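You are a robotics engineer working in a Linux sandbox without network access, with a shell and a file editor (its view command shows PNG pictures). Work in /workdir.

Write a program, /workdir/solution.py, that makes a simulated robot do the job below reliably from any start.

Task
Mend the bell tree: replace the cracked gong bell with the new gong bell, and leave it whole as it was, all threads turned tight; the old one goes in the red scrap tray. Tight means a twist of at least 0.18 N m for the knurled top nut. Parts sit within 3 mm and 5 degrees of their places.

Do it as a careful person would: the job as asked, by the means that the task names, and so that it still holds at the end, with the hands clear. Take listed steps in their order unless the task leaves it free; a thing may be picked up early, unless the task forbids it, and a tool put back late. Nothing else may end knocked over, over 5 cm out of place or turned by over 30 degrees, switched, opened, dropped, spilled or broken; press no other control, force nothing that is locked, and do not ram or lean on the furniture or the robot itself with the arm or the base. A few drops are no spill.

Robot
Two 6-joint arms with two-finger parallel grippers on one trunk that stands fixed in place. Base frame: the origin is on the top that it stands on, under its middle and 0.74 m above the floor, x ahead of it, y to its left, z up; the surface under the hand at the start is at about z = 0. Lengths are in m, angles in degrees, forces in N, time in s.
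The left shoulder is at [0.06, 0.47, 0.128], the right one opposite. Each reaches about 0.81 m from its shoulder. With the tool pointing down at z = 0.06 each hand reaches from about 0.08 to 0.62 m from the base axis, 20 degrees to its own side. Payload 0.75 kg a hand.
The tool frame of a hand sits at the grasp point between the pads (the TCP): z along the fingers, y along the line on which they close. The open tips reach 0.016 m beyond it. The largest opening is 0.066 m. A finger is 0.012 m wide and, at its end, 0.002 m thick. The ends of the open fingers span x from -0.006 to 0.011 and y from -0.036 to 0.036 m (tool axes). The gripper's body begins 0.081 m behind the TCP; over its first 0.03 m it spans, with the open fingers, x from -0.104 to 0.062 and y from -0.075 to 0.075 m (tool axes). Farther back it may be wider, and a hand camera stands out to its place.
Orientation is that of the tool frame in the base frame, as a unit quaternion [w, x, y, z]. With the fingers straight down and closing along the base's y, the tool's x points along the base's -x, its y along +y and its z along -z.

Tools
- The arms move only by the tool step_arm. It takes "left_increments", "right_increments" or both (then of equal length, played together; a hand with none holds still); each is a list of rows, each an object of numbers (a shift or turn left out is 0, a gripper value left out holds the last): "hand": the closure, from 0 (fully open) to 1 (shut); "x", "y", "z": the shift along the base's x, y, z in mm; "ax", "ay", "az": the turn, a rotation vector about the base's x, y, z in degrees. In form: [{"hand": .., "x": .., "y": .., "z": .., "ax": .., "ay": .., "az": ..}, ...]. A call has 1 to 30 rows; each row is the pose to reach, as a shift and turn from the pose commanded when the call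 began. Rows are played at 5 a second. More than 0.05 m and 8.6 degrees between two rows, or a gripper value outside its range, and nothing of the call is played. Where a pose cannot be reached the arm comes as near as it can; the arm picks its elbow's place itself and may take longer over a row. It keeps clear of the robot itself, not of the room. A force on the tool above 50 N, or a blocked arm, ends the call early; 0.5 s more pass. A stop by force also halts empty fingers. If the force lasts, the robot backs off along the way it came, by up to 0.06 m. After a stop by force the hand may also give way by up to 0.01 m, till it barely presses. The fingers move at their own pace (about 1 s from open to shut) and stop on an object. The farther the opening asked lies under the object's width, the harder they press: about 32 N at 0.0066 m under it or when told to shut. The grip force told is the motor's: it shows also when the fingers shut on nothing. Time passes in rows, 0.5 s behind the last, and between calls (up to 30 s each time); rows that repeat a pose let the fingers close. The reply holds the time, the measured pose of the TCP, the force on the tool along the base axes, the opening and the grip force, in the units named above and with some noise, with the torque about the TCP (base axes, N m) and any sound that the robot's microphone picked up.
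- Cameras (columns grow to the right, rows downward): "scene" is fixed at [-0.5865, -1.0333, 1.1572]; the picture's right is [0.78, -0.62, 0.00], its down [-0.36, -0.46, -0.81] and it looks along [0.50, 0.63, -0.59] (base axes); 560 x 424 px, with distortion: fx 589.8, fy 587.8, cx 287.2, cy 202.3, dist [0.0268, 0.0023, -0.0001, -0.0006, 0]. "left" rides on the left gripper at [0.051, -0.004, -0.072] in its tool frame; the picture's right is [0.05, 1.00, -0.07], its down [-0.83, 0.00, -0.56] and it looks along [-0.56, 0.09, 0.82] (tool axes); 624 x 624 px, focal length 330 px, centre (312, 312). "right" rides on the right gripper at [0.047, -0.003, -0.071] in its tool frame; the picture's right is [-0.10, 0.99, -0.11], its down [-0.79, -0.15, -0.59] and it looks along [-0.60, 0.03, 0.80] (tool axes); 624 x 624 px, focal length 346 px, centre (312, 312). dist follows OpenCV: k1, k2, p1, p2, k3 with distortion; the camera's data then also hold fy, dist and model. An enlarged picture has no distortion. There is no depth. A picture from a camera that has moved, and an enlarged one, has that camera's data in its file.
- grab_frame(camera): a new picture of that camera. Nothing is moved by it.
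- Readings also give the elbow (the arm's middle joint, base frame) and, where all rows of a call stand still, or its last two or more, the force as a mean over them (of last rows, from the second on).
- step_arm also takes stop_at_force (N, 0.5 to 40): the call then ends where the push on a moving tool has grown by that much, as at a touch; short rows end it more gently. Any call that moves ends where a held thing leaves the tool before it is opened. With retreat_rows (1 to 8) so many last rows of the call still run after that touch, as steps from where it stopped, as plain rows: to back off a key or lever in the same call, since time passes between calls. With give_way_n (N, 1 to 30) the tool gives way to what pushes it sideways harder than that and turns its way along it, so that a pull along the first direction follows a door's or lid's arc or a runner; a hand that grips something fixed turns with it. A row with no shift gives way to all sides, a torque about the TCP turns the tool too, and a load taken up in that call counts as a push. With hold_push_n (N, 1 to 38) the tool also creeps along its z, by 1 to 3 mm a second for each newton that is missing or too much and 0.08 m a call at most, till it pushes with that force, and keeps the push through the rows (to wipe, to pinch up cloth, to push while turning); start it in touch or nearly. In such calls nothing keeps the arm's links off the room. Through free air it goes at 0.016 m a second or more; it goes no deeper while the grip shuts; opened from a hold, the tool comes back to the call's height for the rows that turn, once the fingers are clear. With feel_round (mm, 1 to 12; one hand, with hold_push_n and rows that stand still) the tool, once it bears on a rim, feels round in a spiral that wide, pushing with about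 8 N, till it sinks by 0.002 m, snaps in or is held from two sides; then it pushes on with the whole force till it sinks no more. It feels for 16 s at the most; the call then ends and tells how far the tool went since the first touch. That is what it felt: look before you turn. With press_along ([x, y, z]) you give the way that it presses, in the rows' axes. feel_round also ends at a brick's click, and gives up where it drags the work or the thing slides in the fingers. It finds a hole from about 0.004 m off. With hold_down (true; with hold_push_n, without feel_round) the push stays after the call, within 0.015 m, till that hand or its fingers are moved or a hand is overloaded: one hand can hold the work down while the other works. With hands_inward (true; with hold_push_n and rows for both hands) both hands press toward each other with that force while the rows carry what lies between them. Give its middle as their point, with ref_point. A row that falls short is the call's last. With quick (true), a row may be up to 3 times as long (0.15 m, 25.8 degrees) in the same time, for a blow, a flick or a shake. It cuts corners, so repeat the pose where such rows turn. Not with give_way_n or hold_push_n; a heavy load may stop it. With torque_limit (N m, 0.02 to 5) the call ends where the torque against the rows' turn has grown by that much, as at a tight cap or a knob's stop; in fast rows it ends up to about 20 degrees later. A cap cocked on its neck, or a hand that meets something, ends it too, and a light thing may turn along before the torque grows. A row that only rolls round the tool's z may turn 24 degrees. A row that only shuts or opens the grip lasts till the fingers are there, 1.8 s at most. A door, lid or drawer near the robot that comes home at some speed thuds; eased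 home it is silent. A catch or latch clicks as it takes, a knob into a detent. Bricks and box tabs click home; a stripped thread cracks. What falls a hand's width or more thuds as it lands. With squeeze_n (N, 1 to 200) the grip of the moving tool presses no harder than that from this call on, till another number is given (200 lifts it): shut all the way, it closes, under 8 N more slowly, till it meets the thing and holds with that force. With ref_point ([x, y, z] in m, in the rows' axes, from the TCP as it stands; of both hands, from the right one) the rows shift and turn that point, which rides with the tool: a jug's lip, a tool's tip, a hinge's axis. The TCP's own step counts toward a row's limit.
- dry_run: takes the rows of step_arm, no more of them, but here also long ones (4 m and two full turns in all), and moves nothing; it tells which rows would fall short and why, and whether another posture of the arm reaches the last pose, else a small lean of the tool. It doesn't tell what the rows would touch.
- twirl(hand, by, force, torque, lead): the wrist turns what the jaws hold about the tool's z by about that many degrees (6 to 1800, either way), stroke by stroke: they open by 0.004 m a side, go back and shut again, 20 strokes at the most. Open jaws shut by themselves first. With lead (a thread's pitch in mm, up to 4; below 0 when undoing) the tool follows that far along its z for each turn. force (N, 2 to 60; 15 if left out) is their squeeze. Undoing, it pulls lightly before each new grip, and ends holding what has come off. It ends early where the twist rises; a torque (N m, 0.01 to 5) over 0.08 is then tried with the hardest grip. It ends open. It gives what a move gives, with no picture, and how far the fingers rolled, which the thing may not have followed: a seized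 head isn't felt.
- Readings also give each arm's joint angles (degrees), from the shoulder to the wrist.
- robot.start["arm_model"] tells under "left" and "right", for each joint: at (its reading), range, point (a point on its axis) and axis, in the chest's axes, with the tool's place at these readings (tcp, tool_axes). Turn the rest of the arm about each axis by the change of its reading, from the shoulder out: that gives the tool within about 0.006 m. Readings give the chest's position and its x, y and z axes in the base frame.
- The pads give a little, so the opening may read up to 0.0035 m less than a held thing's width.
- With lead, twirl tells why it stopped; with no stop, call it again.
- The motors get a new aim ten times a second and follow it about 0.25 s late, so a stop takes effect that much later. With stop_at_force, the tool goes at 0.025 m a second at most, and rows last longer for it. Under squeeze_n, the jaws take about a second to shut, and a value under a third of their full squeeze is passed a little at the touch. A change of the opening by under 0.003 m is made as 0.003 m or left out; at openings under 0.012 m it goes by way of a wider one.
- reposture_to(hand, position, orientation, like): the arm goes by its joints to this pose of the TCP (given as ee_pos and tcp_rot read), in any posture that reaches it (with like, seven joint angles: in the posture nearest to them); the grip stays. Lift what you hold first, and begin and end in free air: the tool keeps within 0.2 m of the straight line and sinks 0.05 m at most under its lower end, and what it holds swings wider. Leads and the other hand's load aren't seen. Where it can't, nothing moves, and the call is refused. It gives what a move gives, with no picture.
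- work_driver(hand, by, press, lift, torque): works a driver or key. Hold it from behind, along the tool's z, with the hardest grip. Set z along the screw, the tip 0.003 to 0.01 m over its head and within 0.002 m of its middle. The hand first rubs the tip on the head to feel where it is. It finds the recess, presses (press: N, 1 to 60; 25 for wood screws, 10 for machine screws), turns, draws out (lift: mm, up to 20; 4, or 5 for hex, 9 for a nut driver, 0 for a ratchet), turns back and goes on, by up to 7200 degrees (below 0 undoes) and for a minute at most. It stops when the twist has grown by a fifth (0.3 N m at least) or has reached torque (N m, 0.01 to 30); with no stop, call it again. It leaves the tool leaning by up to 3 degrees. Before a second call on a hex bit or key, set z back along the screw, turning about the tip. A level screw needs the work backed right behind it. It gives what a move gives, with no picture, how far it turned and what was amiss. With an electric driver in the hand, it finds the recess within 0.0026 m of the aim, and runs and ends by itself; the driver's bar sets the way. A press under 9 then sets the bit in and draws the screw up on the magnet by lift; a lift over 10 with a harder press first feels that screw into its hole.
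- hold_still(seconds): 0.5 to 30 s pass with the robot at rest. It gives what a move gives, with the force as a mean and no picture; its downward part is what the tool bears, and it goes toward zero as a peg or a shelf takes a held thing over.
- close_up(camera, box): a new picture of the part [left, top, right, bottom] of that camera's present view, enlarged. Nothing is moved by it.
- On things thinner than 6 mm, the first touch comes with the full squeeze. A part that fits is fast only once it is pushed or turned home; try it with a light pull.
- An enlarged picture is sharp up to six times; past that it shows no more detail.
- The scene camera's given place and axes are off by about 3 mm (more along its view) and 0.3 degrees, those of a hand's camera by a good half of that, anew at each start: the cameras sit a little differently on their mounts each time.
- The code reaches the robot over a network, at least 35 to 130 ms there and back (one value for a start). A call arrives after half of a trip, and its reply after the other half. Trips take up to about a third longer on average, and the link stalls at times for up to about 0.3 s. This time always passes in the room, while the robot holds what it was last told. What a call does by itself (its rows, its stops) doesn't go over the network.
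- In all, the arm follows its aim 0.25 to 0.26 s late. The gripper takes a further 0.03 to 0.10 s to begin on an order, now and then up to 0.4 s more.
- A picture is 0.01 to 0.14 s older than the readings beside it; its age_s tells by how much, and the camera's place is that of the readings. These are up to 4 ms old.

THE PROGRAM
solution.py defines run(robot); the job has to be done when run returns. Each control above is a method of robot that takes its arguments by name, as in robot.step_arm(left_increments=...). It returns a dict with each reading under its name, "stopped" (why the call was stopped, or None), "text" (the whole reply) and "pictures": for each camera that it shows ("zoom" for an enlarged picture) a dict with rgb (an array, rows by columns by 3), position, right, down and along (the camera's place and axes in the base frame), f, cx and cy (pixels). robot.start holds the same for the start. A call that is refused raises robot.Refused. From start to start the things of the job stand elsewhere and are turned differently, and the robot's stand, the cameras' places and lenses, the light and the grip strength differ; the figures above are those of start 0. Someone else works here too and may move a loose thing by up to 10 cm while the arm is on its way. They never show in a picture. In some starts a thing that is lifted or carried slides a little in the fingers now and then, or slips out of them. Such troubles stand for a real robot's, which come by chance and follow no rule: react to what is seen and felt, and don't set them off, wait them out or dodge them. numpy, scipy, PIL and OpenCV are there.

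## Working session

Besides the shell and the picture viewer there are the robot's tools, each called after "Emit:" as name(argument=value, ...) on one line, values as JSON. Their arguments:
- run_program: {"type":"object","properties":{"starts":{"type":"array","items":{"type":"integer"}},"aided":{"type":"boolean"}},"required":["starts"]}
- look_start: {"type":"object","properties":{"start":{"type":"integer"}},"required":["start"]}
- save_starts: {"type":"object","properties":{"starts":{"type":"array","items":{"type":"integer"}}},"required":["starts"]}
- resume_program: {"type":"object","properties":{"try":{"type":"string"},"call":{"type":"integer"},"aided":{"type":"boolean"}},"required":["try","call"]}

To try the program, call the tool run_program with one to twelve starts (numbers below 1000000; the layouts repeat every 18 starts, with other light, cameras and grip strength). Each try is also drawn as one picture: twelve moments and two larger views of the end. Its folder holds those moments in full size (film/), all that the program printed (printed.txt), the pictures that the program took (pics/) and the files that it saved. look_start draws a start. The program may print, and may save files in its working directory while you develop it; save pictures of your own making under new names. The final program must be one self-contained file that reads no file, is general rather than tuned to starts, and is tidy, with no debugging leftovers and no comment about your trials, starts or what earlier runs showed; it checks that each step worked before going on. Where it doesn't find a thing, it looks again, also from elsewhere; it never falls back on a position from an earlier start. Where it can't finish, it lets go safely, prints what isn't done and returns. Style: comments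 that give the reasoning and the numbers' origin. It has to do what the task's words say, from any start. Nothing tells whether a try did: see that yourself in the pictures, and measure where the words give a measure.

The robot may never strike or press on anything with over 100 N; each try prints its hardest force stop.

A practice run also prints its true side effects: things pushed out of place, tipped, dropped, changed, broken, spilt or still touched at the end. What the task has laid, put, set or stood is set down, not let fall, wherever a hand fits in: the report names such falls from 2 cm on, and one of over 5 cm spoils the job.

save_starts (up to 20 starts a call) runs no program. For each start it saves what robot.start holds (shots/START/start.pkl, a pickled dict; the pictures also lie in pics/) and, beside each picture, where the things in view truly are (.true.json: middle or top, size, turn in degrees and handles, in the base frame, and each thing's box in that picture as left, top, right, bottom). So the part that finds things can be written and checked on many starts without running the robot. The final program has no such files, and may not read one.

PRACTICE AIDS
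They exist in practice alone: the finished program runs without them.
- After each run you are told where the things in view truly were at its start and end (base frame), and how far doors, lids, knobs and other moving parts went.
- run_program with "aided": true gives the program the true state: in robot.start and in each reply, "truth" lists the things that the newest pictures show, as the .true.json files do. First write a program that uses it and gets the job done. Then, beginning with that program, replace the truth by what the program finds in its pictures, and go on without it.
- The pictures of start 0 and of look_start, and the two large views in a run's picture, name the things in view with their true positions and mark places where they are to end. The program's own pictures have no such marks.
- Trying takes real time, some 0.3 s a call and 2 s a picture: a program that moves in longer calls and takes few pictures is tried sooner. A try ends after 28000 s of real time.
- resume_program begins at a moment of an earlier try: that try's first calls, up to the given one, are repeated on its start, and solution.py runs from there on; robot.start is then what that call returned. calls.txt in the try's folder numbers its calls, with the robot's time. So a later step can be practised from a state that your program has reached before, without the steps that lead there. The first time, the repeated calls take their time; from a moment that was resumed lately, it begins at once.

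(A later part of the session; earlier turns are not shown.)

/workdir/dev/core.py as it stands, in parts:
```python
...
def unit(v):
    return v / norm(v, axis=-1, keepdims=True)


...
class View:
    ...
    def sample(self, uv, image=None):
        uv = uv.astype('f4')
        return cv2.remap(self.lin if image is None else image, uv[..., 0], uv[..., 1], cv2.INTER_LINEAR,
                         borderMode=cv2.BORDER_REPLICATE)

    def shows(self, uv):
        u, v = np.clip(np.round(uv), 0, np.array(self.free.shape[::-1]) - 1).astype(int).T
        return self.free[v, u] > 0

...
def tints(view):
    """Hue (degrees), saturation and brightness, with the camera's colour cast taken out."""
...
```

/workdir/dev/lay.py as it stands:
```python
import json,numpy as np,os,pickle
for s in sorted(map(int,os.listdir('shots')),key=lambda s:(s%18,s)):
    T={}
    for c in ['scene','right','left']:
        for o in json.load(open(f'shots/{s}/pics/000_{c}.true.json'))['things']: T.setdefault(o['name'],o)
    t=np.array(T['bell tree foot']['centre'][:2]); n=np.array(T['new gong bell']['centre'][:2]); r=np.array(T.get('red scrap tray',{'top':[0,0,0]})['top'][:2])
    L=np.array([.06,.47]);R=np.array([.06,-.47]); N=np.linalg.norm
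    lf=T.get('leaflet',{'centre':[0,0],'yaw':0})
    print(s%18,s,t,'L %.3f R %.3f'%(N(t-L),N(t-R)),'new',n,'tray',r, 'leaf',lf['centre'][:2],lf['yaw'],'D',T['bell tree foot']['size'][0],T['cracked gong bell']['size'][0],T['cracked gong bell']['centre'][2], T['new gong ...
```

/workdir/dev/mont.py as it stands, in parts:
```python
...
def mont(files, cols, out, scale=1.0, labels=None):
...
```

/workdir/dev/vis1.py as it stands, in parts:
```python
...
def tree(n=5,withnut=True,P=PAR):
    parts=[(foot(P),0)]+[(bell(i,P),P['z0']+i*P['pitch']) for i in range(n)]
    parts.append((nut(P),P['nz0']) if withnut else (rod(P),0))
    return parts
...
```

```bash
cd /workdir && cat dev/job.py && cat dev/vis1.py && cat dev/dbg.py && cat dev/e13.py
```

```text
from core import *
from vis1 import tree as tree_parts
import dbg
LOG=print
SURVEY = [(0.12, 0, 0.29, 5, 0), (0.03, 0.03, 0.28, 0, 50), (0.03, -0.03, 0.28, 0, -50), (0.02, 0, 0.265, 0, 0),
          (0.10, 0.07, 0.25, 15, 0), (0.17, 0.0, 0.17, 20, 0), (0.16, -0.02, 0.22, 35, 0), (0.08, -0.08, 0.25, 5, 0)]


class Job:
    def __init__(self, robot):
        self.robot = robot
        self.arms = [Arm(robot, side, robot.start) for side in ('right', 'left')]
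        self.views = []

    def go_home(self, arm):
        p = arm.pose()[0]
        if p[2] < 0.26:
            p[2] = 0.27
            arm.move(p, arm.facing(p, arm.tilt_for(p)), wait=0)
        home = arm.shoulder * [1, 0.94, 0] + [0.2, 0, 0.3]
        arm.move(home, arm.facing(home), wait=0)

    def view_from(self, arm, p, tilt=0, roll=0):
        arm.move(p, arm.facing(p, max(tilt, arm.tilt_for(p)), roll))
        view = arm.look()
        self.views.append((arm, view))
        return view

    def spot_tree(self, view, shape, scale=1.0):
        found = []
        for uv in brass_patches(view, 8)[:4]:
            for height in (0.08, 0.11, 0.14):
                guess = Body(shape, view.on_level(uv, height) - 0.11 * UP, UP, scale)
                found.append(fit([view], slide(view, guess), shift=0.05, pivot=0.11))
        return max(found, key=lambda body: body.match, default=None)

    def survey(self):
        for arm in self.arms:
            self.go_home(arm)
        shape = Shape(tree_parts())
        self.tree = None
        for arm in self.arms:
            p = arm.shoulder * [1, 1, 0] + 0.3 * UP + 0.27 * unit(([0.28, 0, 0] - arm.shoulder) * [1, 1, 0])
            view = self.view_from(arm, p, 15)
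            seen = self.spot_tree(view, shape)
            dbg.draw(view, seen, f'spot{arm.side}.jpg')
            tree = Body(shape, seen.origin)
            for pose in [None] + SURVEY:
                if pose:
                    view = self.view_from(arm, arm.beside(tree.origin * [1, 1, 0], *pose[:3]), *pose[3:])
                    seen = fit([view], slide(view, tree), pivot=0.12)
                arm.sightings.append((view, view.R @ (seen.at(0.12) - view.c) / seen.scale, view.R @ seen.axis))
                r = calibrate([arm], tree)
                LOG('cal', round(seen.match, 2), tree.origin * 1000, round(tree.scale, 4), np.degrees(arm.offsets))
            LOG(np.abs(r).max(1))
            for x, y in ((0.14, 0.2), (0.33, 0.3)):
                self.view_from(arm, np.array([x, y * np.sign(arm.shoulder[1]), 0.33]))
            self.go_home(arm)
        r = calibrate(self.arms, tree)
        self.tree = tree
        LOG('both', tree.origin * 1000, round(tree.scale, 4), np.abs(r).max(1), r.std(0))
        for arm, view in self.views:
            arm.place(view)
import numpy as np, cv2
from scipy.spatial.transform import Rotation as Rot
Z=np.array([0,0,1.])
def unit(v): return v/np.linalg.norm(v,axis=-1,keepdims=True)
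PAR={'R0': 53.0, 'R1': 47.22, 'R2': 41.44, 'R3': 35.66, 'R4': 29.88, 'H': 33.8, 'Hd': 21.1, 'hub': 9.7,'hubt':9.4, 'bore': 4.35, 'z0': 37.5, 'pitch': 27.03,'nz0':179.5, 'nr': 12.65, 'nh': 13.4, 'nr1': 7.8, 'nz1': 15.5, 'nr2': 5.95, 'nz2': 18.4, 'nr3': 8.8, 'nz3': 23.2, 'nz4': 27.1, 'nr5': 3.9, 'nz5': 33, 'nr6': 1.45, 'nz6': 38.7, 'fr': 62.7, 'fz': 13., 'fr1': 61.2, 'fz1': 16.3, 'fr2': 52., 'fz2': 18., 'fr3': 49.1, 'fz3': 23., 'rod': 3.8, 'rodz': 189.0, 'u1': 0.981, 'u2': 0.901, 'u3': 0.767, 'u4': 0.598, 'u5': 0.383, 'r1': 0.986, 'r2': 0.935, 'h1': 3.8, 'h2': 7.46,'dh1':1.1,'dh2':1.1, 'fr0': 61.2, 'fz0': 3.2}
from scipy.interpolate import PchipInterpolator as _I
def bell(i,P=PAR):
    R=P['R%d'%i]; hub=P['hub']
    zz=np.array([0,5,9,13,16,18.5,P['Hd']]); u=np.array([1,P['u1'],P['u2'],P['u3'],P['u4'],P['u5'],0])
    t=np.linspace(0,6,13); prof=np.vstack([np.c_[hub+(R-hub)*_I(range(7),u)(t),_I(range(7),zz)(t)],[[hub,P['H']-0.4],[P['hubt'],P['H']]]])
    return prof,[(R,0,0),(P['hubt'],P['H'],0),(P['bore'],P['H'],0),(hub+(R-hub)*P['r1'],P['h1']+(P['dh1']-1.1)*(i-2),1),(hub+(R-hub)*P['r2'],P['h2']+(P['dh2']-1.1)*(i-2),1)]
def nut(P=PAR):
    prof=np.array([(P['nr'],0),(P['nr'],P['nh']),(P['nr1'],P['nz1']),(P['nr2'],P['nz2']),(P['nr3'],P['nz3']),(P['nr3'],P['nz4']),(P['nr5'],P['nz5']),(P['nr6'],P['nz6'])])
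    return prof,[(P['nr'],0,0),(P['nr'],P['nh'],0),(P['nr6'],P['nz6'],0)]
def foot(P=PAR):
    return np.array([(P['fr0'],0),(P['fr'],P['fz0']),(P['fr'],P['fz']),(P['fr1'],P['fz1']),(P['fr2'],P['fz2']),(P['fr3'],P['fz3'])]),[]
def rod(P=PAR):
    return np.array([(P['rod'],20),(P['rod'],P['rodz'])]),[(P['rod'],P['rodz'],0)]
def tree(n=5,withnut=True,P=PAR):
    parts=[(foot(P),0)]+[(bell(i,P),P['z0']+i*P['pitch']) for i in range(n)]
    parts.append((nut(P),P['nz0']) if withnut else (rod(P),0))
    return parts
class Shape:
    def __init__(s,parts):
        s.profiles=[(p+[0,z])/1000 for (p,c),z in parts]
        s.circles=np.array([(r/1000,(h+z)/1000,k,j) for j,((p,c),z) in enumerate(parts) for r,h,k in c])
        zs=np.concatenate([p[:,1] for p in s.profiles]); s.top=zs.max()
        s.z=np.unique(np.r_[np.arange(zs.min(),s.top,0.0015),[p[j,1] for p in s.profiles for j in (0,-1)]])
        s.r=np.max([np.interp(s.z,p[:,1],p[:,0],0,0) for p in s.profiles],axis=0)
        # surface samples with normals; convex corners get a fan of normals
        pts=[]
        for j,p in enumerate(s.profiles):
            d=np.diff(p,axis=0); a=np.arctan2(-d[:,0],d[:,1])
            for i in range(len(d)):
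                for t in np.linspace(0,1,int(np.hypot(*d[i])/0.0003)+2): pts.append((*(p[i]+t*d[i]),a[i],j))
                if i+1<len(d) and a[i+1]>a[i]:
                    for b in np.arange(a[i],a[i+1],0.004): pts.append((*p[i+1],b,j))
        s.skin=np.array(pts)
    def contour(s,eye,step):
        """points, tangents, kind, part in the shape frame as seen from eye"""
        rho=np.hypot(*eye[:2]); h=eye[2]; phi=np.arctan2(eye[1],eye[0])
        r,z,a,j=s.skin.T
        c=(r-np.tan(a)*(h-z))/max(rho,1e-6); ok=np.abs(c)<1
        th=np.arccos(c[ok]); th=phi+np.r_[th,-th]; r,z,a,j=np.tile(s.skin[ok],(2,1)).T
        P=np.c_[r*np.cos(th),r*np.sin(th),z]; N=np.c_[np.cos(a)*np.cos(th),np.cos(a)*np.sin(th),np.sin(a)]
        keep=np.unique(np.c_[np.round(P/step),j],axis=0,return_index=True)[1]
        P,N,j=P[keep],N[keep],j[keep]
        Ps,Ts,Ks,Js=[P],[np.cross(N,eye-P)],[np.full(len(P),2)],[j]
        for r,z,k,j in s.circles:
            th=np.linspace(0,2*np.pi,max(8,int(2*np.pi*r/step)),endpoint=False)
            Ps.append(np.c_[r*np.cos(th),r*np.sin(th),0*th+z]); Ts.append(np.c_[-np.sin(th),np.cos(th),0*th]); Ks.append(0*th+k); Js.append(0*th+j)
        P,T,K,J=map(np.concatenate,(Ps,Ts,Ks,Js))
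        ok=~s.hides(P,eye)
        return P[ok],unit(T[ok]),K[ok].astype(int),J[ok].astype(int)
    def hides(s,P,eye,margin=-0.0003):
        t=(s.z-P[:,2:])/(eye[2]-P[:,2:]+1e-9)
        x=P[:,:1]+t*(eye[0]-P[:,:1]); y=P[:,1:2]+t*(eye[1]-P[:,1:2])
        return ((t>1e-4)&(t<1)&(np.hypot(x,y)<s.r+margin)).any(1)
class View:
    def __init__(s,p):
        s.c=np.array(p['position'],float); s.R=Rot.from_matrix(np.array([p['right'],p['down'],p['along']],float)).as_matrix()
        s.f=np.array([p['f'],p.get('fy',p['f'])]); s.mid=np.array([p['cx'],p['cy']])-0.5; s.rgb=p['rgb']
        if 'dist' in p:
            K=np.array([[s.f[0],0,s.mid[0]],[0,s.f[1],s.mid[1]],[0,0,1]]); s.rgb=cv2.undistort(s.rgb,K,np.array(p['dist'],float))
        s.lin=cv2.GaussianBlur(s.rgb.astype('f4'),(0,0),0.7); s.log=np.log(s.lin+20)
    def px(s,P):
        d=(P-s.c)@s.R.T
        return s.mid+s.f*d[...,:2]/np.maximum(d[...,2:],1e-3)
    def sample(s,uv,im=None):
        uv=uv.astype('f4'); return cv2.remap(s.lin if im is None else im,uv[...,0],uv[...,1],cv2.INTER_LINEAR,borderMode=cv2.BORDER_REPLICATE)
def frame(axis):
    x=unit(np.cross([0,1,0],axis)); return np.c_[x,np.cross(axis,x),axis]
def measure(v,shape,o,axis,sc,reach,px=5):
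    F=frame(axis); eye=F.T@(v.c-o)/sc
    dist=np.linalg.norm(eye-[0,0,shape.top*0.7])
    P,T,K,J=shape.contour(eye,px*dist/v.f[0])
    W=o+sc*P@F.T; uv=v.px(W); t=unit(v.px(W+1e-4*T@F.T)-uv); n=np.c_[-t[:,1],t[:,0]]
    H_,W_=v.rgb.shape[:2]; ok=(uv>3).all(1)&(uv<[W_-4,H_-4]).all(1)
    P,W,uv,t,n,K,J=P[ok],W[ok],uv[ok],t[ok],n[ok],K[ok],J[ok]
    k=np.arange(-np.ceil(2*reach)-2,np.ceil(2*reach)+2.1,0.5)
    line=uv[:,None]+k[:,None]*n[:,None]
    I=np.mean([v.sample(line+a*t[:,None]) for a in (-2,-1,0,1,2)],axis=0)
    edge=np.linalg.norm(I[:,6:-2]-I[:,2:-6],axis=2)
    dark=np.maximum(0,(np.minimum(I[:,8:].sum(2),I[:,:-8].sum(2))-I[:,4:-4].sum(2)))
    g=np.where(K[:,None]==1,dark,edge)/(I.mean((1,2))[:,None]+20); k=k[4:-4]
    peak=(g[:,1:-1]>=g[:,2:])&(g[:,1:-1]>g[:,:-2])
    s=g[:,1:-1]**2/(g[:,1:-1]**2+0.15**2)
    val=peak*s*(1+g[:,1:-1])*np.exp(-0.5*(k[1:-1]/reach)**2)
    b=val.argmax(1); i=np.arange(len(b)); g0,g1,g2=g[i,b],g[i,b+1],g[i,b+2]
    d=k[b+1]+0.25*np.clip((g2-g0)/(2*g1-g0-g2+1e-9),-1,1)
    return dict(P=P,W=W,uv=uv,n=n,d=d,w=s[i,b]*peak[i,b],K=K,J=J)
def fit(views,shape,o,axis,sc,sig=(0.02,0.02,0.02,0.1,0.1,1e-6),reaches=(12,9,6,4,3,2,1.5,1.2),px=5):
    o0,a0,s0=o.copy(),axis.copy(),sc; F0=frame(a0); x=np.zeros(6); sig=np.array(sig)
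    def pose(x): return o0+x[:3],unit(a0+F0[:,:2]@x[3:5]),s0*(1+x[5])
    for reach in reaches:
        M=[measure(v,shape,*pose(x),reach,px) for v in views]
        def off(x):
            o,a,s=pose(x); F=frame(a)
            return np.concatenate([((v.px(o+s*m['P']@F.T)-m['uv'])*m['n']).sum(1) for v,m in zip(views,M)])
        A=np.array([off(x+1e-5*e)/1e-5 for e in np.eye(6)]).T
        d=np.concatenate([m['d'] for m in M]); w0=np.concatenate([m['w'] for m in M]); dx=np.zeros(6)
        for c in np.geomspace(reach,max(0.5,reach/4),5):
            w=w0/(1+((d-A@dx)/c)**2)**2
            Hs=(A.T*w)@A/4+np.diag(sig**-2.)
            dx=np.linalg.solve(Hs,(A.T*w)@d/4-x/sig**2)
        x=x+dx
    res=d-A@dx
    return (*pose(x),float(np.mean(w0*np.exp(-0.5*(res/0.8)**2))),np.sqrt(np.diag(np.linalg.inv(Hs))))
def shift_search(v,shape,o,axis,sc,span=50):
    m=measure(v,shape,o,axis,sc,1,6)
    im=cv2.GaussianBlur(v.log,(0,0),1.0); gx=cv2.Sobel(im,cv2.CV_32F,1,0)/4; gy=cv2.Sobel(im,cv2.CV_32F,0,1)/4
    ang=np.round(np.arctan2(m['n'][:,1],m['n'][:,0])/(np.pi/8)).astype(int)%8
    S=np.zeros((2*span+1,)*2,'f4'); tot=(gx**2+gy**2).sum(2)
    for b in range(8):
        e=((gx*np.cos(b*np.pi/8)+gy*np.sin(b*np.pi/8))**2).sum(2)
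        e=((e/(tot+0.1**2))**3).astype('f4'); e=cv2.GaussianBlur(cv2.dilate(e,np.ones((3,3))),(0,0),1.5)
        e=cv2.copyMakeBorder(e,span,span,span,span,cv2.BORDER_CONSTANT,value=0.05)
        for u,w in np.round(m['uv'][(ang==b)&(m['K']!=1)]).astype(int): S+=e[w:w+2*span+1,u:u+2*span+1]
    j,i=np.unravel_index(S.argmax(),S.shape); c=m['uv'].mean(0)
    ray=lambda uv: unit(np.r_[(uv-v.mid)/v.f,1]@v.R)
    Q=Rot.from_rotvec(np.cross(ray(c),ray(c+[i-span,j-span]))).as_matrix()
    return v.c+Q@(o-v.c),Q@axis
def draw(v,shape,o,axis,sc,up=1):
    m=measure(v,shape,o,axis,sc,1.2); im=cv2.resize((255*(v.rgb/255.)**0.7).astype('u1'),None,fx=up,fy=up,interpolation=cv2.INTER_CUBIC)
    for uv,d,w in zip(m['uv'],m['d'],m['w']):
        cv2.circle(im,tuple(np.round(((uv+0.5)*up-0.5)*16).astype(int)),14,(0,255,0) if w>0.3 and abs(d)<1.2 else (255,0,255),-1,cv2.LINE_AA,4)
    return im

FG=np.array([9.08,-0.05,16.84,-0.59,-0.24,16.4,1.53,-9.17,2.58,3.92,9.05])
def fpts(w,G=FG):
    A=G[0:3];B=G[3:6];C=A+[0,G[6],0];Dd=B+[G[7],G[8],-25];E=C+[G[9],G[10],-20]
    P=[];T=[]
    for a,b,n in[(E,C,16),(C,A,2),(A,B,8),(B,Dd,16)]:
        for t in (np.arange(n)+1)/(n+1): P.append(a+t*(b-a)); T.append(unit(b-a))
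    P=np.array(P)+[0,w*500,0];T=np.array(T)
    return np.r_[P,P*[1,-1,1]]/1000,np.r_[T,-T*[1,-1,1]]
def fingercal(vw):
    """views in the tool frame with openings -> camera shift"""
    x=np.zeros(3)
    for reach in [16,12,8,5,3,2]:
        rows=[];ds=[];ws=[]
        for v,w in vw:
            P,T=fpts(w); uv=v.px(P-x); t=unit(v.px(P-x+1e-4*T)-uv); n=np.c_[-t[:,1],t[:,0]]
            k=np.arange(-2*reach,2*reach+.1,.5); I=v.sample(uv[:,None]+k[:,None]*n[:,None]).mean(2); g=I[:,2:]-I[:,:-2]; k=k[1:-1]
            b=(g/(I[:,:-2]+10)*np.exp(-.5*(k/reach)**2)).argmax(1); ww=np.maximum(g,0)**2*(np.abs(k-k[b][:,None])<2.6)+1e-9
            ds.append((ww*k).sum(1)/ww.sum(1)); gm=g[np.arange(len(b)),b]; ws.append(gm**2/(gm**2+25))
            rows.append(np.array([((v.px(P-x-1e-5*e)-uv)*n).sum(1)/1e-5 for e in np.eye(3)]).T)
        A=np.vstack(rows);d=np.concatenate(ds);w0=np.concatenate(ws); dx=np.zeros(3)
        for c in(reach,reach/2,reach/3):
            w=w0/(1+((d-A@dx)/c)**2)**2; dx=np.linalg.solve((A.T*w)@A+np.eye(3)/.002**2,(A.T*w)@d-x/.002**2)
        x=x+dx
    return x,np.median(np.abs(d-A@dx))
def mount(start,h):
    p=start['pictures'][h]; R=Rot.from_matrix(np.array(start['arm_model'][h]['tool_axes']).T).as_matrix()
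    return R.T@(p['position']-np.array(start[h+'_ee_pos'])),Rot.from_matrix(np.array([p['right'],p['down'],p['along']])).as_matrix()@R
def inview(p,c,R):
    v=View(p); v.c=c.copy(); v.R=R.copy(); return v
import numpy as np, cv2, pickle, core, os
np.set_printoptions(precision=2,suppress=True,linewidth=220)
class Spy:
    """wraps robot: logs every call to log.txt"""
    def __init__(s,robot):
        s.r=robot; s.start=robot.start; s.Refused=robot.Refused; s.n=0; s.f=open('log.txt','w'); s.truth={}; s.note(robot.start)
    def note(s,o): s.truth.update({t['name']:t for t in o.get('truth',[]) if 'centre' in t})
    def log(s,*a): print(*a,file=s.f,flush=True)
    def __getattr__(s,name):
        def call(**k):
            o=getattr(s.r,name)(**k); s.n+=1; s.note(o)
            hs=[h for h in('left','right') if h+'_increments' in k or k.get('hand')==h]
            for h in hs:
                rows=k.get(h+'_increments'); kk={a:b for a,b in k.items() if 'incr' not in a and a!='hand'}
                s.log(f'#{s.n}',name[:5],h[0],(len(rows),[round(rows[-1].get(a,0),1) for a in 'xyz']) if rows else '',kk or '','t',o['clock'],'p',np.array(o[h+'_ee_pos'])*1000,'F',o.get(h+'_mean force',o[h+'_ft_force']),'T',o[h+'_wrist_torque'],'w %.1f'%(o[h+'_gripper_width']*1000),o[h+'_grip_force'],'r',o[h+'_joint angles'][-1],o['stopped'] or '')
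                extra=[l for l in o['text'].split('\n') if l.strip() and not l.startswith(('left_','right_','clock','chest','left joints','right joints'))]
                if extra: s.log('      >',' | '.join(extra))
            return o
        return call
def draw(v,bodies,name=None,up=1):
    im=cv2.resize((255*(v.rgb/255.)**0.7).astype('u1'),None,fx=up,fy=up,interpolation=cv2.INTER_CUBIC)
    cs,_=cv2.findContours(v.free,cv2.RETR_LIST,cv2.CHAIN_APPROX_SIMPLE); cv2.drawContours(im,[c*up for c in cs],-1,(0,120,255),1)
    for b in bodies if isinstance(bodies,list) else [bodies]:
        m=core.edges(v,b,1.2)
        if not m: continue
        for uv,d,w in zip(m['uv'],m['d'],m['w']):
            cv2.circle(im,tuple(np.round(((uv+0.5)*up-0.5)*16).astype(int)),12,(0,255,0) if w>0.3 and abs(d)<1.2 else (255,0,255),-1,cv2.LINE_AA,4)
        cv2.putText(im,'%.2f'%b.match,(8,40),0,0.7,(255,255,0),2)
    if name: cv2.imwrite(name,im[...,::-1])
    return im
import sys; sys.path.insert(0,'/workdir/dev')
import job, dbg, pickle
def run(robot):
    R=dbg.Spy(robot); job.LOG=R.log; j=job.Job(R)
    try: j.survey()
    finally:
        j.robot=None
        for a in j.arms: a.robot=None
        for a,v in j.views: v.lin=None
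        pickle.dump(j,open('job.pkl','wb'))
```

```bash
cd /workdir && cat dev/exp.py dev/e11.py dev/e12.py && python3 dev/lay.py && cat dev/mont.py && cat shots/0/pics/000_scene.true.json | head -c 5000
```

```text
from core import *
from dbg import *
from vis1 import tree
class X:
    def __init__(x,robot,state='state.pkl'):
        x.R=R=Spy(robot); st,off,x.o,x.s,x.oL,x.sL=pickle.load(open('/workdir/dev/'+state,'rb')); x.st=st
        x.L,x.A=[Arm(R,h,st) for h in('left','right')]
        r=robot.start if 'clock' in robot.start else R.hold_still(seconds=0.5)
        for a in(x.L,x.A): a.offsets=off[a.side]; a.take(r)
    def side(x,name,h=0.19,r=40):
        L=x.L; P=x.oL+h*UP; p,Q=L.pose(); d=L.camera_axes@(Q.T@(P-p)-L.eye); uv=312+x.st['pictures']['left']['f']*d[:2]/d[2]
        v=L.look([int(uv[0]-r),int(uv[1]-r),int(uv[0]+r),int(uv[1]+r)]); cv2.imwrite(name,v.rgb[::-1,::-1,::-1]); return v
    def tr(x,*names):
        return [(n,t['centre'],t['yaw'],t['tilt']) for n in names for k,t in x.R.truth.items() if k.startswith(n)]
    def roll(x,to,step=7.5,**k):
        A=x.A; q0=A.q; by=np.radians(to)-q0[5]; n=int(np.ceil(abs(np.degrees(by))/step))
        return A.play([q0+np.eye(6)[5]*by*i/n for i in range(0,n+1)],wait=2,**k)
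import sys; sys.path.insert(0,'/workdir/dev')
from exp import *
def run(robot):
    x=X(robot); A,R,o,s=x.A,x.R,x.o,x.s
    A.rows([{}]*3); g=A.pose()[0]-0.002*UP
    def tz(n=3): return np.mean([A.rows([{}]) and A.torques()[5] for i in range(n)])
    for k in range(2):
        A.grip(0.05); x.roll(-160 if k==0 else -100); R0=A.pose()[1]; R.log(A.settle(g,turn(np.cross(R0[:,2],-UP))@R0))
        A.grip(0)
        if k==0: x.roll(0,push=-4*UP); continue
        A.relax(push=-10*UP,wait=3); step=15
        for i in range(34):
            q=A.q+A.lead; q[5]=A.q[5]; ax=A.chain(q)[1][:,2]
            A.rows([dict(zip(('ax','ay','az'),(ax*step*j/4).tolist())) for j in (1,2,3,4)])
            t=tz(); A.look(); R.log(round(np.degrees(A.q[5]),1),step,'tz %.3f'%t,A.read('ft_force'),A.read('ee_pos')*1000,x.tr('knurl','bell tree','smallest'))
            if t<-0.08: step=4
            if np.degrees(A.q[5])>155: break
    x.side('a.jpg',r=30); A.grip(0.05); A.move(A.pose()[0]+0.04*UP); x.side('b.jpg',r=30)
import sys; sys.path.insert(0,'/workdir/dev')
from exp import *
def run(robot):
    x=X(robot); A,R,o,s=x.A,x.R,x.o,x.s; T=Shape(tree(5,False)); N=Shape([(nut(),0)])
    A.rows([{}]*3); p=A.pose()[0]; x.roll(0)
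    def take(depth,ex=0.001):
        A.rows([dict(z=8*i) for i in (1,2)]) if A.read('ft_force')[2]>14 else 0
        A.grip(0.05); Q=A.facing(p,0,-15); A.move(p,Q,wait=2)
        v=A.look(); b=fit([v],slide(v,Body(Shape(tree()),o,UP,s))); g=b.at(.1795)+depth*UP-Q[:,0]*ex; draw(v,b,f'v{R.n}.jpg')
        A.move(g,Q,step=0.01); R.log(A.settle(g,Q),b.match); p1=A.pose()[0]; R.log('width',A.grip(0),(A.pose()[0]-p1)*1000)
    def note(tag):
        A.rows([{}]*2); t=A.torques(); A.rows([{}]*3); t=(t+A.torques())/2; A.look(); R.log(tag,round(np.degrees(A.q[5]),1),t,A.read('mean force'),A.read('ee_pos')*1000,A.read('gripper_width'),x.tr('knurl','bell tree'))
    take(0.011)
    for f in (0,4,8,11):
        A.play([A.q],push=-f*UP,wait=2)
        for i in range(4):
            ax=A.chain(A.q+A.lead)[1][:,2]
            A.rows([dict(zip(('ax','ay','az'),(ax*7*j/2).tolist())) for j in (1,2)]); note(f'push {f}')
    take(0.011)
    for i in range(9):
        A.rows([dict(z=2),dict(z=4)]); note('lift')
    A.rows([dict(z=-4*i) for i in range(1,10)])
    take(0.013)
    for i in range(10):
        A.rows([dict(z=-2*j) for j in (1,2,3)]); note('press')
0 0 [ 0.26  -0.071] L 0.577 R 0.446 new [ 0.273 -0.287] tray [0.247 0.12 ] leaf [0.581, -0.012] -94.0 D 0.124 0.082 0.107 0 cam [-0.5865, -1.0333, 1.1572]
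0 18 [ 0.26  -0.071] L 0.577 R 0.446 new [ 0.273 -0.287] tray [0.247 0.12 ] leaf [0.581, -0.012] -94.0 D 0.124 0.082 0.107 0 cam [-0.3006, 0.7685, 0.902]
0 36 [ 0.26  -0.071] L 0.577 R 0.446 new [ 0.273 -0.287] tray [0.247 0.12 ] leaf [0.581, -0.012] -94.0 D 0.124 0.082 0.107 0 cam [-0.2363, -0.4837, 0.7769]
0 5004 [ 0.26  -0.071] L 0.577 R 0.446 new [ 0.273 -0.287] tray [0.247 0.12 ] leaf [0.581, -0.012] -94.0 D 0.124 0.082 0.107 0 cam [-0.9273, -1.474, 1.2302]
1 1 [ 0.294 -0.103] L 0.619 R 0.435 new [ 0.272 -0.318] tray [0.246 0.115] leaf [0.583, -0.148] -87.0 D 0.126 0.083 0.102 0 cam [-0.2995, 0.5668, 0.7787]
1 5005 [ 0.294 -0.103] L 0.619 R 0.435 new [ 0.272 -0.318] tray [0.246 0.115] leaf [0.583, -0.148] -87.0 D 0.126 0.083 0.102 0 cam [-0.3927, 0.7558, 1.0863]
2 2 [0.274 0.007] L 0.510 R 0.523 new [ 0.291 -0.208] tray [0.258 0.199] leaf [0.571, -0.09] -74.0 D 0.127 0.084 0.1 0 cam [-0.0081, -0.0507, 1.0601]
2 20 [0.274 0.007] L 0.510 R 0.523 new [ 0.291 -0.208] tray [0.258 0.199] leaf [0, 0] 0 D 0.127 0.084 0.1 0 cam [-0.4265, 0.3173, 0.6574]
2 38 [0.274 0.007] L 0.510 R 0.523 new [ 0.291 -0.208] tray [0.258 0.199] leaf [0, 0] 0 D 0.127 0.084 0.1 0 cam [-0.2058, 0.3589, 0.8664]
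2 56 [0.274 0.007] L 0.510 R 0.523 new [ 0.291 -0.208] tray [0.258 0.199] leaf [0.571, -0.09] -74.0 D 0.127 0.084 0.1 0 cam [-0.9579, 0.6606, 1.0851]
3 3 [0.322 0.093] L 0.459 R 0.621 new [ 0.271 -0.116] tray [0.288 0.315] leaf [0, 0] 0 D 0.13 0.086 0.106 0 cam [-0.6016, -0.7546, 0.8614]
3 21 [0.322 0.093] L 0.459 R 0.621 new [ 0.271 -0.116] tray [0.288 0.315] leaf [0, 0] 0 D 0.13 0.086 0.106 0 cam [-0.8738, -0.8835, 1.1487]
3 39 [0.322 0.093] L 0.459 R 0.621 new [ 0.271 -0.116] tray [0.288 0.315] leaf [0, 0] 0 D 0.13 0.086 0.106 0 cam [-0.9349, -1.4459, 1.4051]
3 57 [0.322 0.093] L 0.459 R 0.621 new [ 0.271 -0.116] tray [0.288 0.315] leaf [0, 0] 0 D 0.13 0.086 0.106 0 cam [-0.2661, -0.6403, 0.7225]
4 4 [ 0.257 -0.076] L 0.580 R 0.441 new [ 0.277 -0.291] tray [0.277 0.144] leaf [0.563, -0.12] -93.0 D 0.123 0.082 0.107 0 cam [-0.138, 0.6049, 0.8636]
5 5 [ 0.266 -0.062] L 0.570 R 0.457 new [ 0.289 -0.277] tray [0.284 0.151] leaf [0.54, -0.042] -102.0 D 0.12 0.079 0.096 0 cam [-0.1789, -0.3882, 0.8302]
6 6 [ 0.256 -0.055] L 0.560 R 0.459 new [ 0.306 -0.264] tray [0.257 0.164] leaf [0.547, -0.165] -96.0 D 0.125 0.083 0.106 0 cam [0.0021, -0.827, 0.3615]
7 7 [ 0.246 -0.093] L 0.593 R 0.420 new [ 0.237 -0.308] tray [0.209 0.156] leaf [0.526, -0.124] -76.0 D 0.12 0.08 0.095 0 cam [-0.4042, 0.5578, 0.7073]
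8 8 [ 0.224 -0.003] L 0.501 R 0.495 new [ 0.17  -0.212] tray [0.291 0.212] leaf [0.542, -0.014] -106.0 D 0.13 0.086 0.112 0 cam [-0.7456, -0.6152, 0.8431]
8 99998 [ 0.224 -0.003] L 0.501 R 0.495 new [ 0.17  -0.212] tray [0.291 0.212] leaf [0.542, -0.014] -106.0 D 0.13 0.086 0.112 0 cam [-0.3659, 1.1592, 1.172]
9 9 [ 0.288 -0.081] L 0.596 R 0.451 new [ 0.3   -0.296] tray [0.239 0.189] leaf [0.554, -0.076] -81.0 D 0.126 0.083 0.106 0 cam [-0.2569, 0.5559, 0.5559]
10 10 [ 0.236 -0.08 ] L 0.577 R 0.428 new [ 0.215 -0.295] tray [0.304 0.206] leaf [0.573, 0.0] -108.0 D 0.129 0.085 0.108 0 cam [0.0034, 0.9722, 1.0742]
10 1000 [ 0.236 -0.08 ] L 0.577 R 0.428 new [ 0.215 -0.295] tray [0.304 0.206] leaf [0.573, 0.0] -108.0 D 0.129 0.085 0.108 0 cam [0.0894, 0.5651, 0.9788]
11 11 [ 0.289 -0.009] L 0.531 R 0.515 new [ 0.271 -0.223] tray [0.226 0.178] leaf [0.542, -0.067] -73.0 D 0.123 0.081 0.104 0 cam [-0.3937, 0.3471, 0.6935]
11 29 [ 0.289 -0.009] L 0.531 R 0.515 new [ 0.271 -0.223] tray [0.226 0.178] leaf [0.543, -0.067] -73.0 D 0.123 0.081 0.104 0 cam [-0.4853, 0.7323, 0.8555]
11 47 [ 0.289 -0.009] L 0.531 R 0.515 new [ 0.271 -0.223] tray [0.226 0.178] leaf [0.543, -0.067] -73.0 D 0.123 0.081 0.104 0 cam [-0.4286, 0.4632, 1.1225]
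11 1001 [ 0.289 -0.009] L 0.531 R 0.515 new [ 0.271 -0.223] tray [0.226 0.178] leaf [0.542, -0.067] -73.0 D 0.123 0.081 0.104 0 cam [-0.2778, 0.5138, 0.6772]
12 12 [ 0.295 -0.047] L 0.568 R 0.484 new [ 0.243 -0.256] tray [0.321 0.195] leaf [0.578, 0.102] -93.0 D 0.123 0.081 0.098 0 cam [-0.2107, 0.8016, 0.9768]
12 1002 [ 0.295 -0.047] L 0.568 R 0.484 new [ 0.243 -0.256] tray [0.321 0.195] leaf [0.578, 0.102] -93.0 D 0.123 0.081 0.098 0 cam [-0.0025, 0.0288, 1.0317]
13 13 [ 0.272 -0.091] L 0.600 R 0.434 new [ 0.283 -0.307] tray [0.261 0.167] leaf [0.539, -0.129] -87.0 D 0.128 0.085 0.111 0 cam [-0.1634, 0.6465, 0.8254]
13 1003 [ 0.272 -0.091] L 0.600 R 0.434 new [ 0.283 -0.307] tray [0.261 0.167] leaf [0.539, -0.129] -87.0 D 0.128 0.085 0.111 0 cam [-0.2246, -0.516, 0.7899]
14 14 [ 0.249 -0.046] L 0.550 R 0.464 new [ 0.17  -0.247] tray [0.226 0.178] leaf [0.504, -0.008] -91.0 D 0.123 0.081 0.106 0 cam [-0.2812, 0.522, 0.6579]
15 15 [ 0.253 -0.103] L 0.605 R 0.415 new [ 0.289 -0.297] tray [0 0] leaf [0.602, -0.169] -93.0 D 0.121 0.08 0.099 0 cam [-0.1567, 0.6537, 0.8247]
16 16 [ 0.285 -0.023] L 0.542 R 0.500 new [ 0.272 -0.238] tray [0.319 0.201] leaf [0.576, -0.176] -95.0 D 0.128 0.085 0.104 0 cam [0.015, 0.1599, 1.0631]
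16 77776 [ 0.285 -0.023] L 0.542 R 0.500 new [ 0.272 -0.238] tray [0.319 0.201] leaf [0.576, -0.176] -95.0 D 0.128 0.085 0.104 0 cam [-0.4507, -0.6792, 1.5175]
17 17 [ 0.224 -0.044] L 0.540 R 0.456 new [ 0.19  -0.257] tray [0.202 0.225] leaf [0.481, -0.062] -105.0 D 0.124 0.082 0.098 0 cam [-1.3715, -0.9887, 1.2174]
import sys, numpy as np
from PIL import Image, ImageDraw
def mont(files, cols, out, scale=1.0, labels=None):
    ims=[Image.open(f).convert('RGB') if isinstance(f,str) else Image.fromarray(f) for f in files]
    w=int(max(i.width for i in ims)*scale); h=int(max(i.height for i in ims)*scale)
    rows=(len(ims)+cols-1)//cols
    M=Image.new('RGB',(w*cols,h*rows))
    for k,i in enumerate(ims):
        s=min(w/i.width,h/i.height)
        i=i.resize((int(i.width*s),int(i.height*s)),Image.LANCZOS)
        ImageDraw.Draw(i).text((3,3),str(labels[k] if labels else (files[k][-32:] if isinstance(files[k],str) else k)),fill=(255,255,0))
        M.paste(i,((k%cols)*w,(k//cols)*h))
    M.save(out)
if __name__=='__main__':
    mont(sys.argv[4:],int(sys.argv[2]),sys.argv[1],float(sys.argv[3]))
{"time_s": 0.0, "things": [{"name": "bell tree foot", "centre": [0.26, -0.071, 0.094], "size": [0.124, 0.124, 0.188], "yaw": -91.0, "tilt": 0, "foot_top_z": [0.0, 0.188], "box": [286, 254, 329, 278]}, {"name": "largest gong bell", "centre": [0.26, -0.071, 0.054], "size": [0.105, 0.105, 0.033], "yaw": -91.0, "tilt": 0, "foot_top_z": [0.037, 0.071], "box": [290, 250, 326, 267]}, {"name": "large gong bell", "centre": [0.26, -0.071, 0.081], "size": [0.094, 0.094, 0.033], "yaw": -91.0, "tilt": 0, "foot_top_z": [0.064, 0.097], "box": [291, 242, 324, 259]}, {"name": "new gong bell", "centre": [0.273, -0.287, 0.023], "size": [0.082, 0.082, 0.033], "yaw": -91.0, "tilt": 0, "foot_top_z": [0.006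, 0.04], "box": [347, 293, 378, 313]}, {"name": "small gong bell", "centre": [0.26, -0.071, 0.134], "size": [0.071, 0.071, 0.033], "yaw": -91.0, "tilt": 0, "foot_top_z": [0.117, 0.151], "box": [296, 228, 321, 241]}, {"name": "smallest gong bell", "centre": [0.26, -0.071, 0.161], "size": [0.059, 0.059, 0.033], "yaw": -91.0, "tilt": 0, "foot_top_z": [0.144, 0.177], "box": [298, 217, 319, 233]}, {"name": "knurled top nut", "centre": [0.26, -0.071, 0.197], "size": [0.025, 0.025, 0.038], "yaw": -91.0, "tilt": 0, "foot_top_z": [0.177, 0.216], "box": [304, 205, 313, 219]}, {"name": "cracked gong bell", "centre": [0.26, -0.071, 0.107], "size": [0.082, 0.082, 0.033], "yaw": -91.0, "tilt": 0, "foot_top_z": [0.091, 0.124], "box": [294, 235, 323, 250]}, {"name": "red scrap tray", "top": [0.247, 0.12, 0.006], "size": [0.159, 0.159], "yaw": -108.0}, {"name": "spares tray", "centre": [0.239, -0.302, 0.008], "size": [0.174, 0.174, 0.017], "yaw": -98.0, "tilt": 0, "foot_top_z": [0.0, 0.017], "box": [313, 283, 405, 337]}, {"name": "leaflet", "centre": [0.581, -0.012, 0.132], "size": [0.42, 0.193, 0.265], "yaw": -94.0, "tilt": 0, "foot_top_z": [0.0, 0.265], "box": [309, 112, 444, 260]}]}
```

View /workdir/start0/pics/000_scene.png

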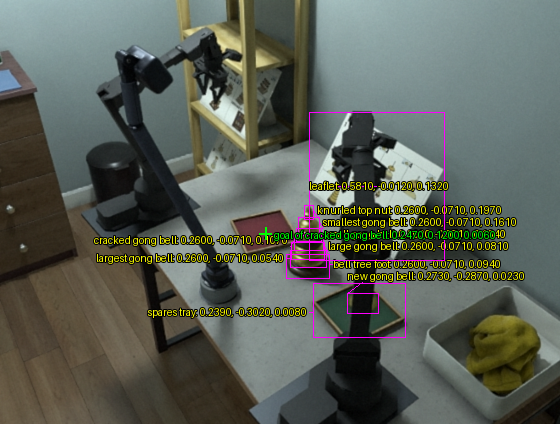

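```bash
cd /workdir && cat > dev/m1.py <<'E'
import sys; sys.path.insert(0,'/workdir/dev')
from job import *
import pickle
from mont import mont
def load(s,run='019'):
    j=pickle.load(open(f'/workdir/runs/{run}_start{s}/job.pkl','rb'))
    for a,v in j.views: v.lin=cv2.GaussianBlur(v.rgb.astype('f4'),(0,0),0.7)
    return j
if __name__=='__main__':
    j=load(int(sys.argv[1]))
    mont([(255*(v.rgb/255)**0.7).astype('u1') for a,v in j.views],6,'/tmp/a.png',0.45)
E
python3 dev/m1.py 0
```

```text
(no output)
```

View /tmp/a.png

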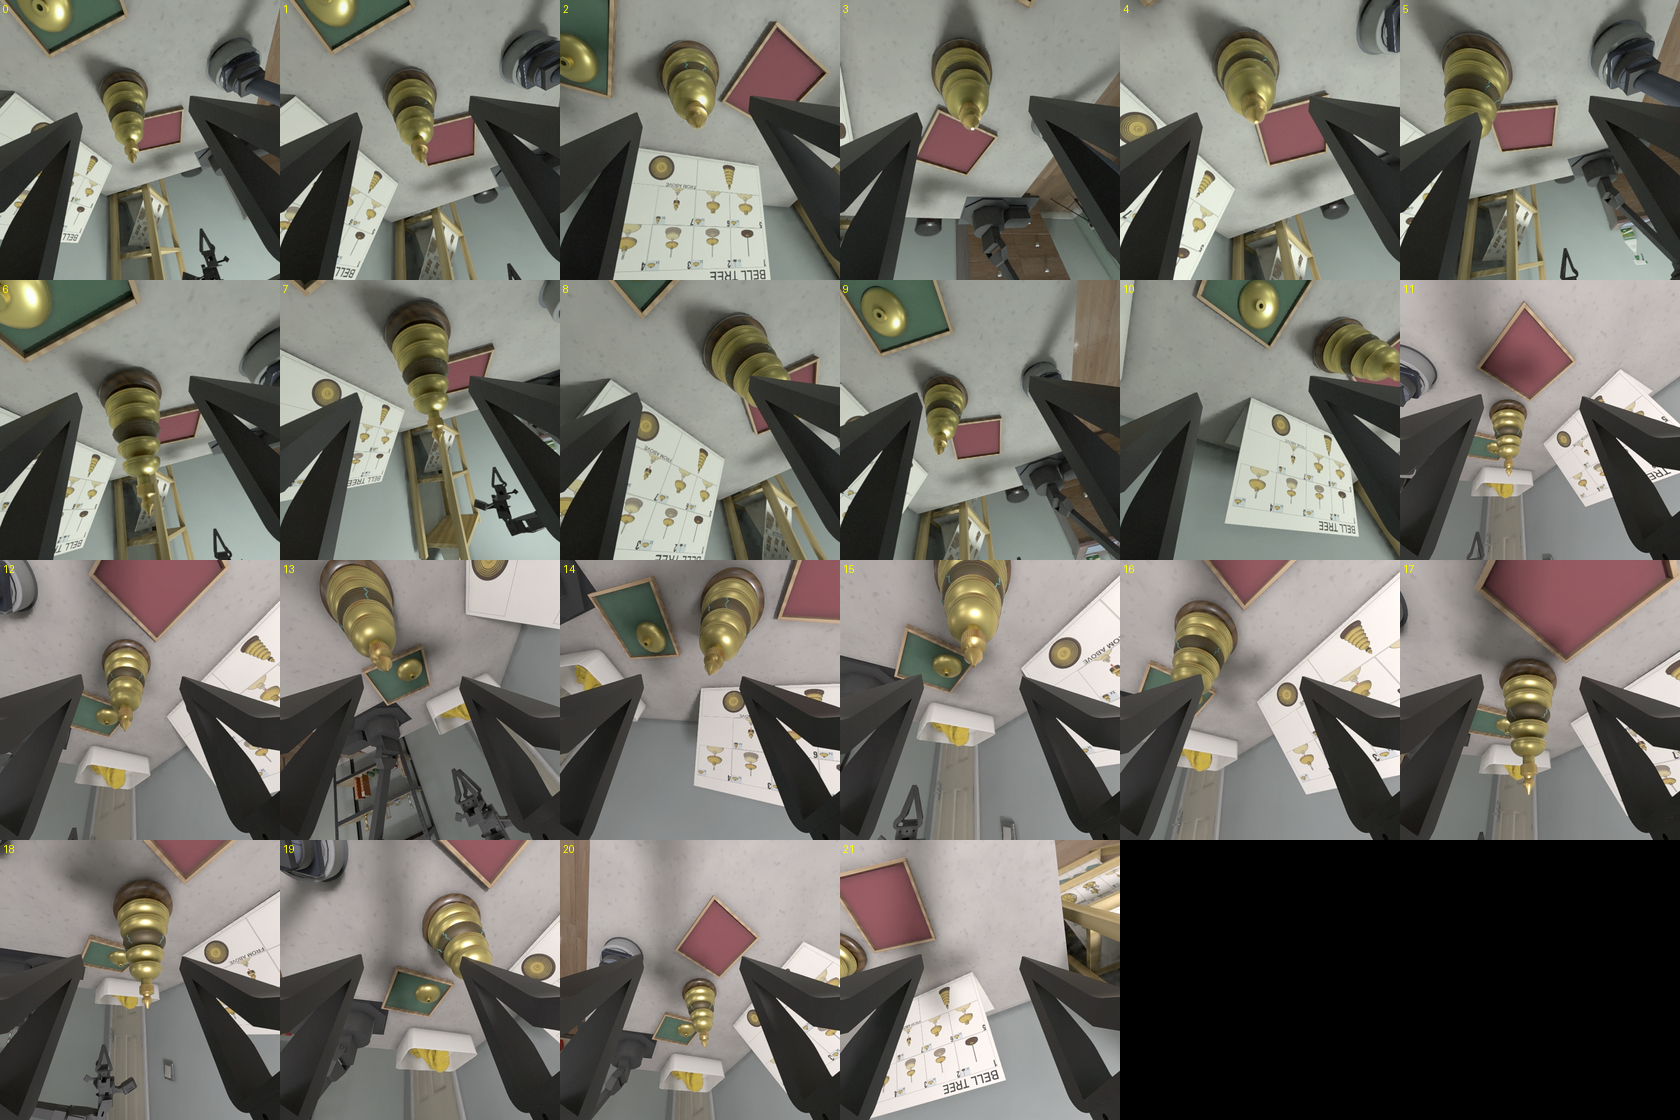

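```bash
cd /workdir && cat > dev/m2.py <<'E'
from m1 import *
CELL=0.004
X,Y=np.meshgrid(np.arange(0.6,-0.1,-CELL),np.arange(0.6,-0.6,-CELL),indexing='ij')
out=[]
for s in (0,2,3,8,11):
    j=load(s); G=np.stack([X,Y,0*X+j.tree.origin[2]],-1)
    ims=[];oks=[]
    for a,v in j.views:
        uv=v.px(G); ok=v.shows(uv.reshape(-1,2)).reshape(X.shape)&(unit(G-v.c)[...,2]<-0.5)
        h,sat,val=tints(v)
        rgb=cv2.cvtColor(np.stack([h,sat,val],-1),cv2.COLOR_HSV2RGB)
        im=v.sample(uv,rgb); im[~ok]=np.nan; ims.append(im)
    m=np.nan_to_num(np.nanmedian(ims,axis=0))
    out.append(np.clip(m*160,0,255).astype('u1'))
mont(out,3,'/tmp/a.png',1.8)
E
cd dev && python3 m2.py 2>/dev/null; cd ..; python3 dev/mont.py /tmp/b.png 6 0.45 shots/{0,1,2,3,4,5,6,7,8,9,10,11,12,13,14,15,16,17,1000,1001,1002,1003,5004,5005}/pics/000_scene.png
```

```text
(no output)
```

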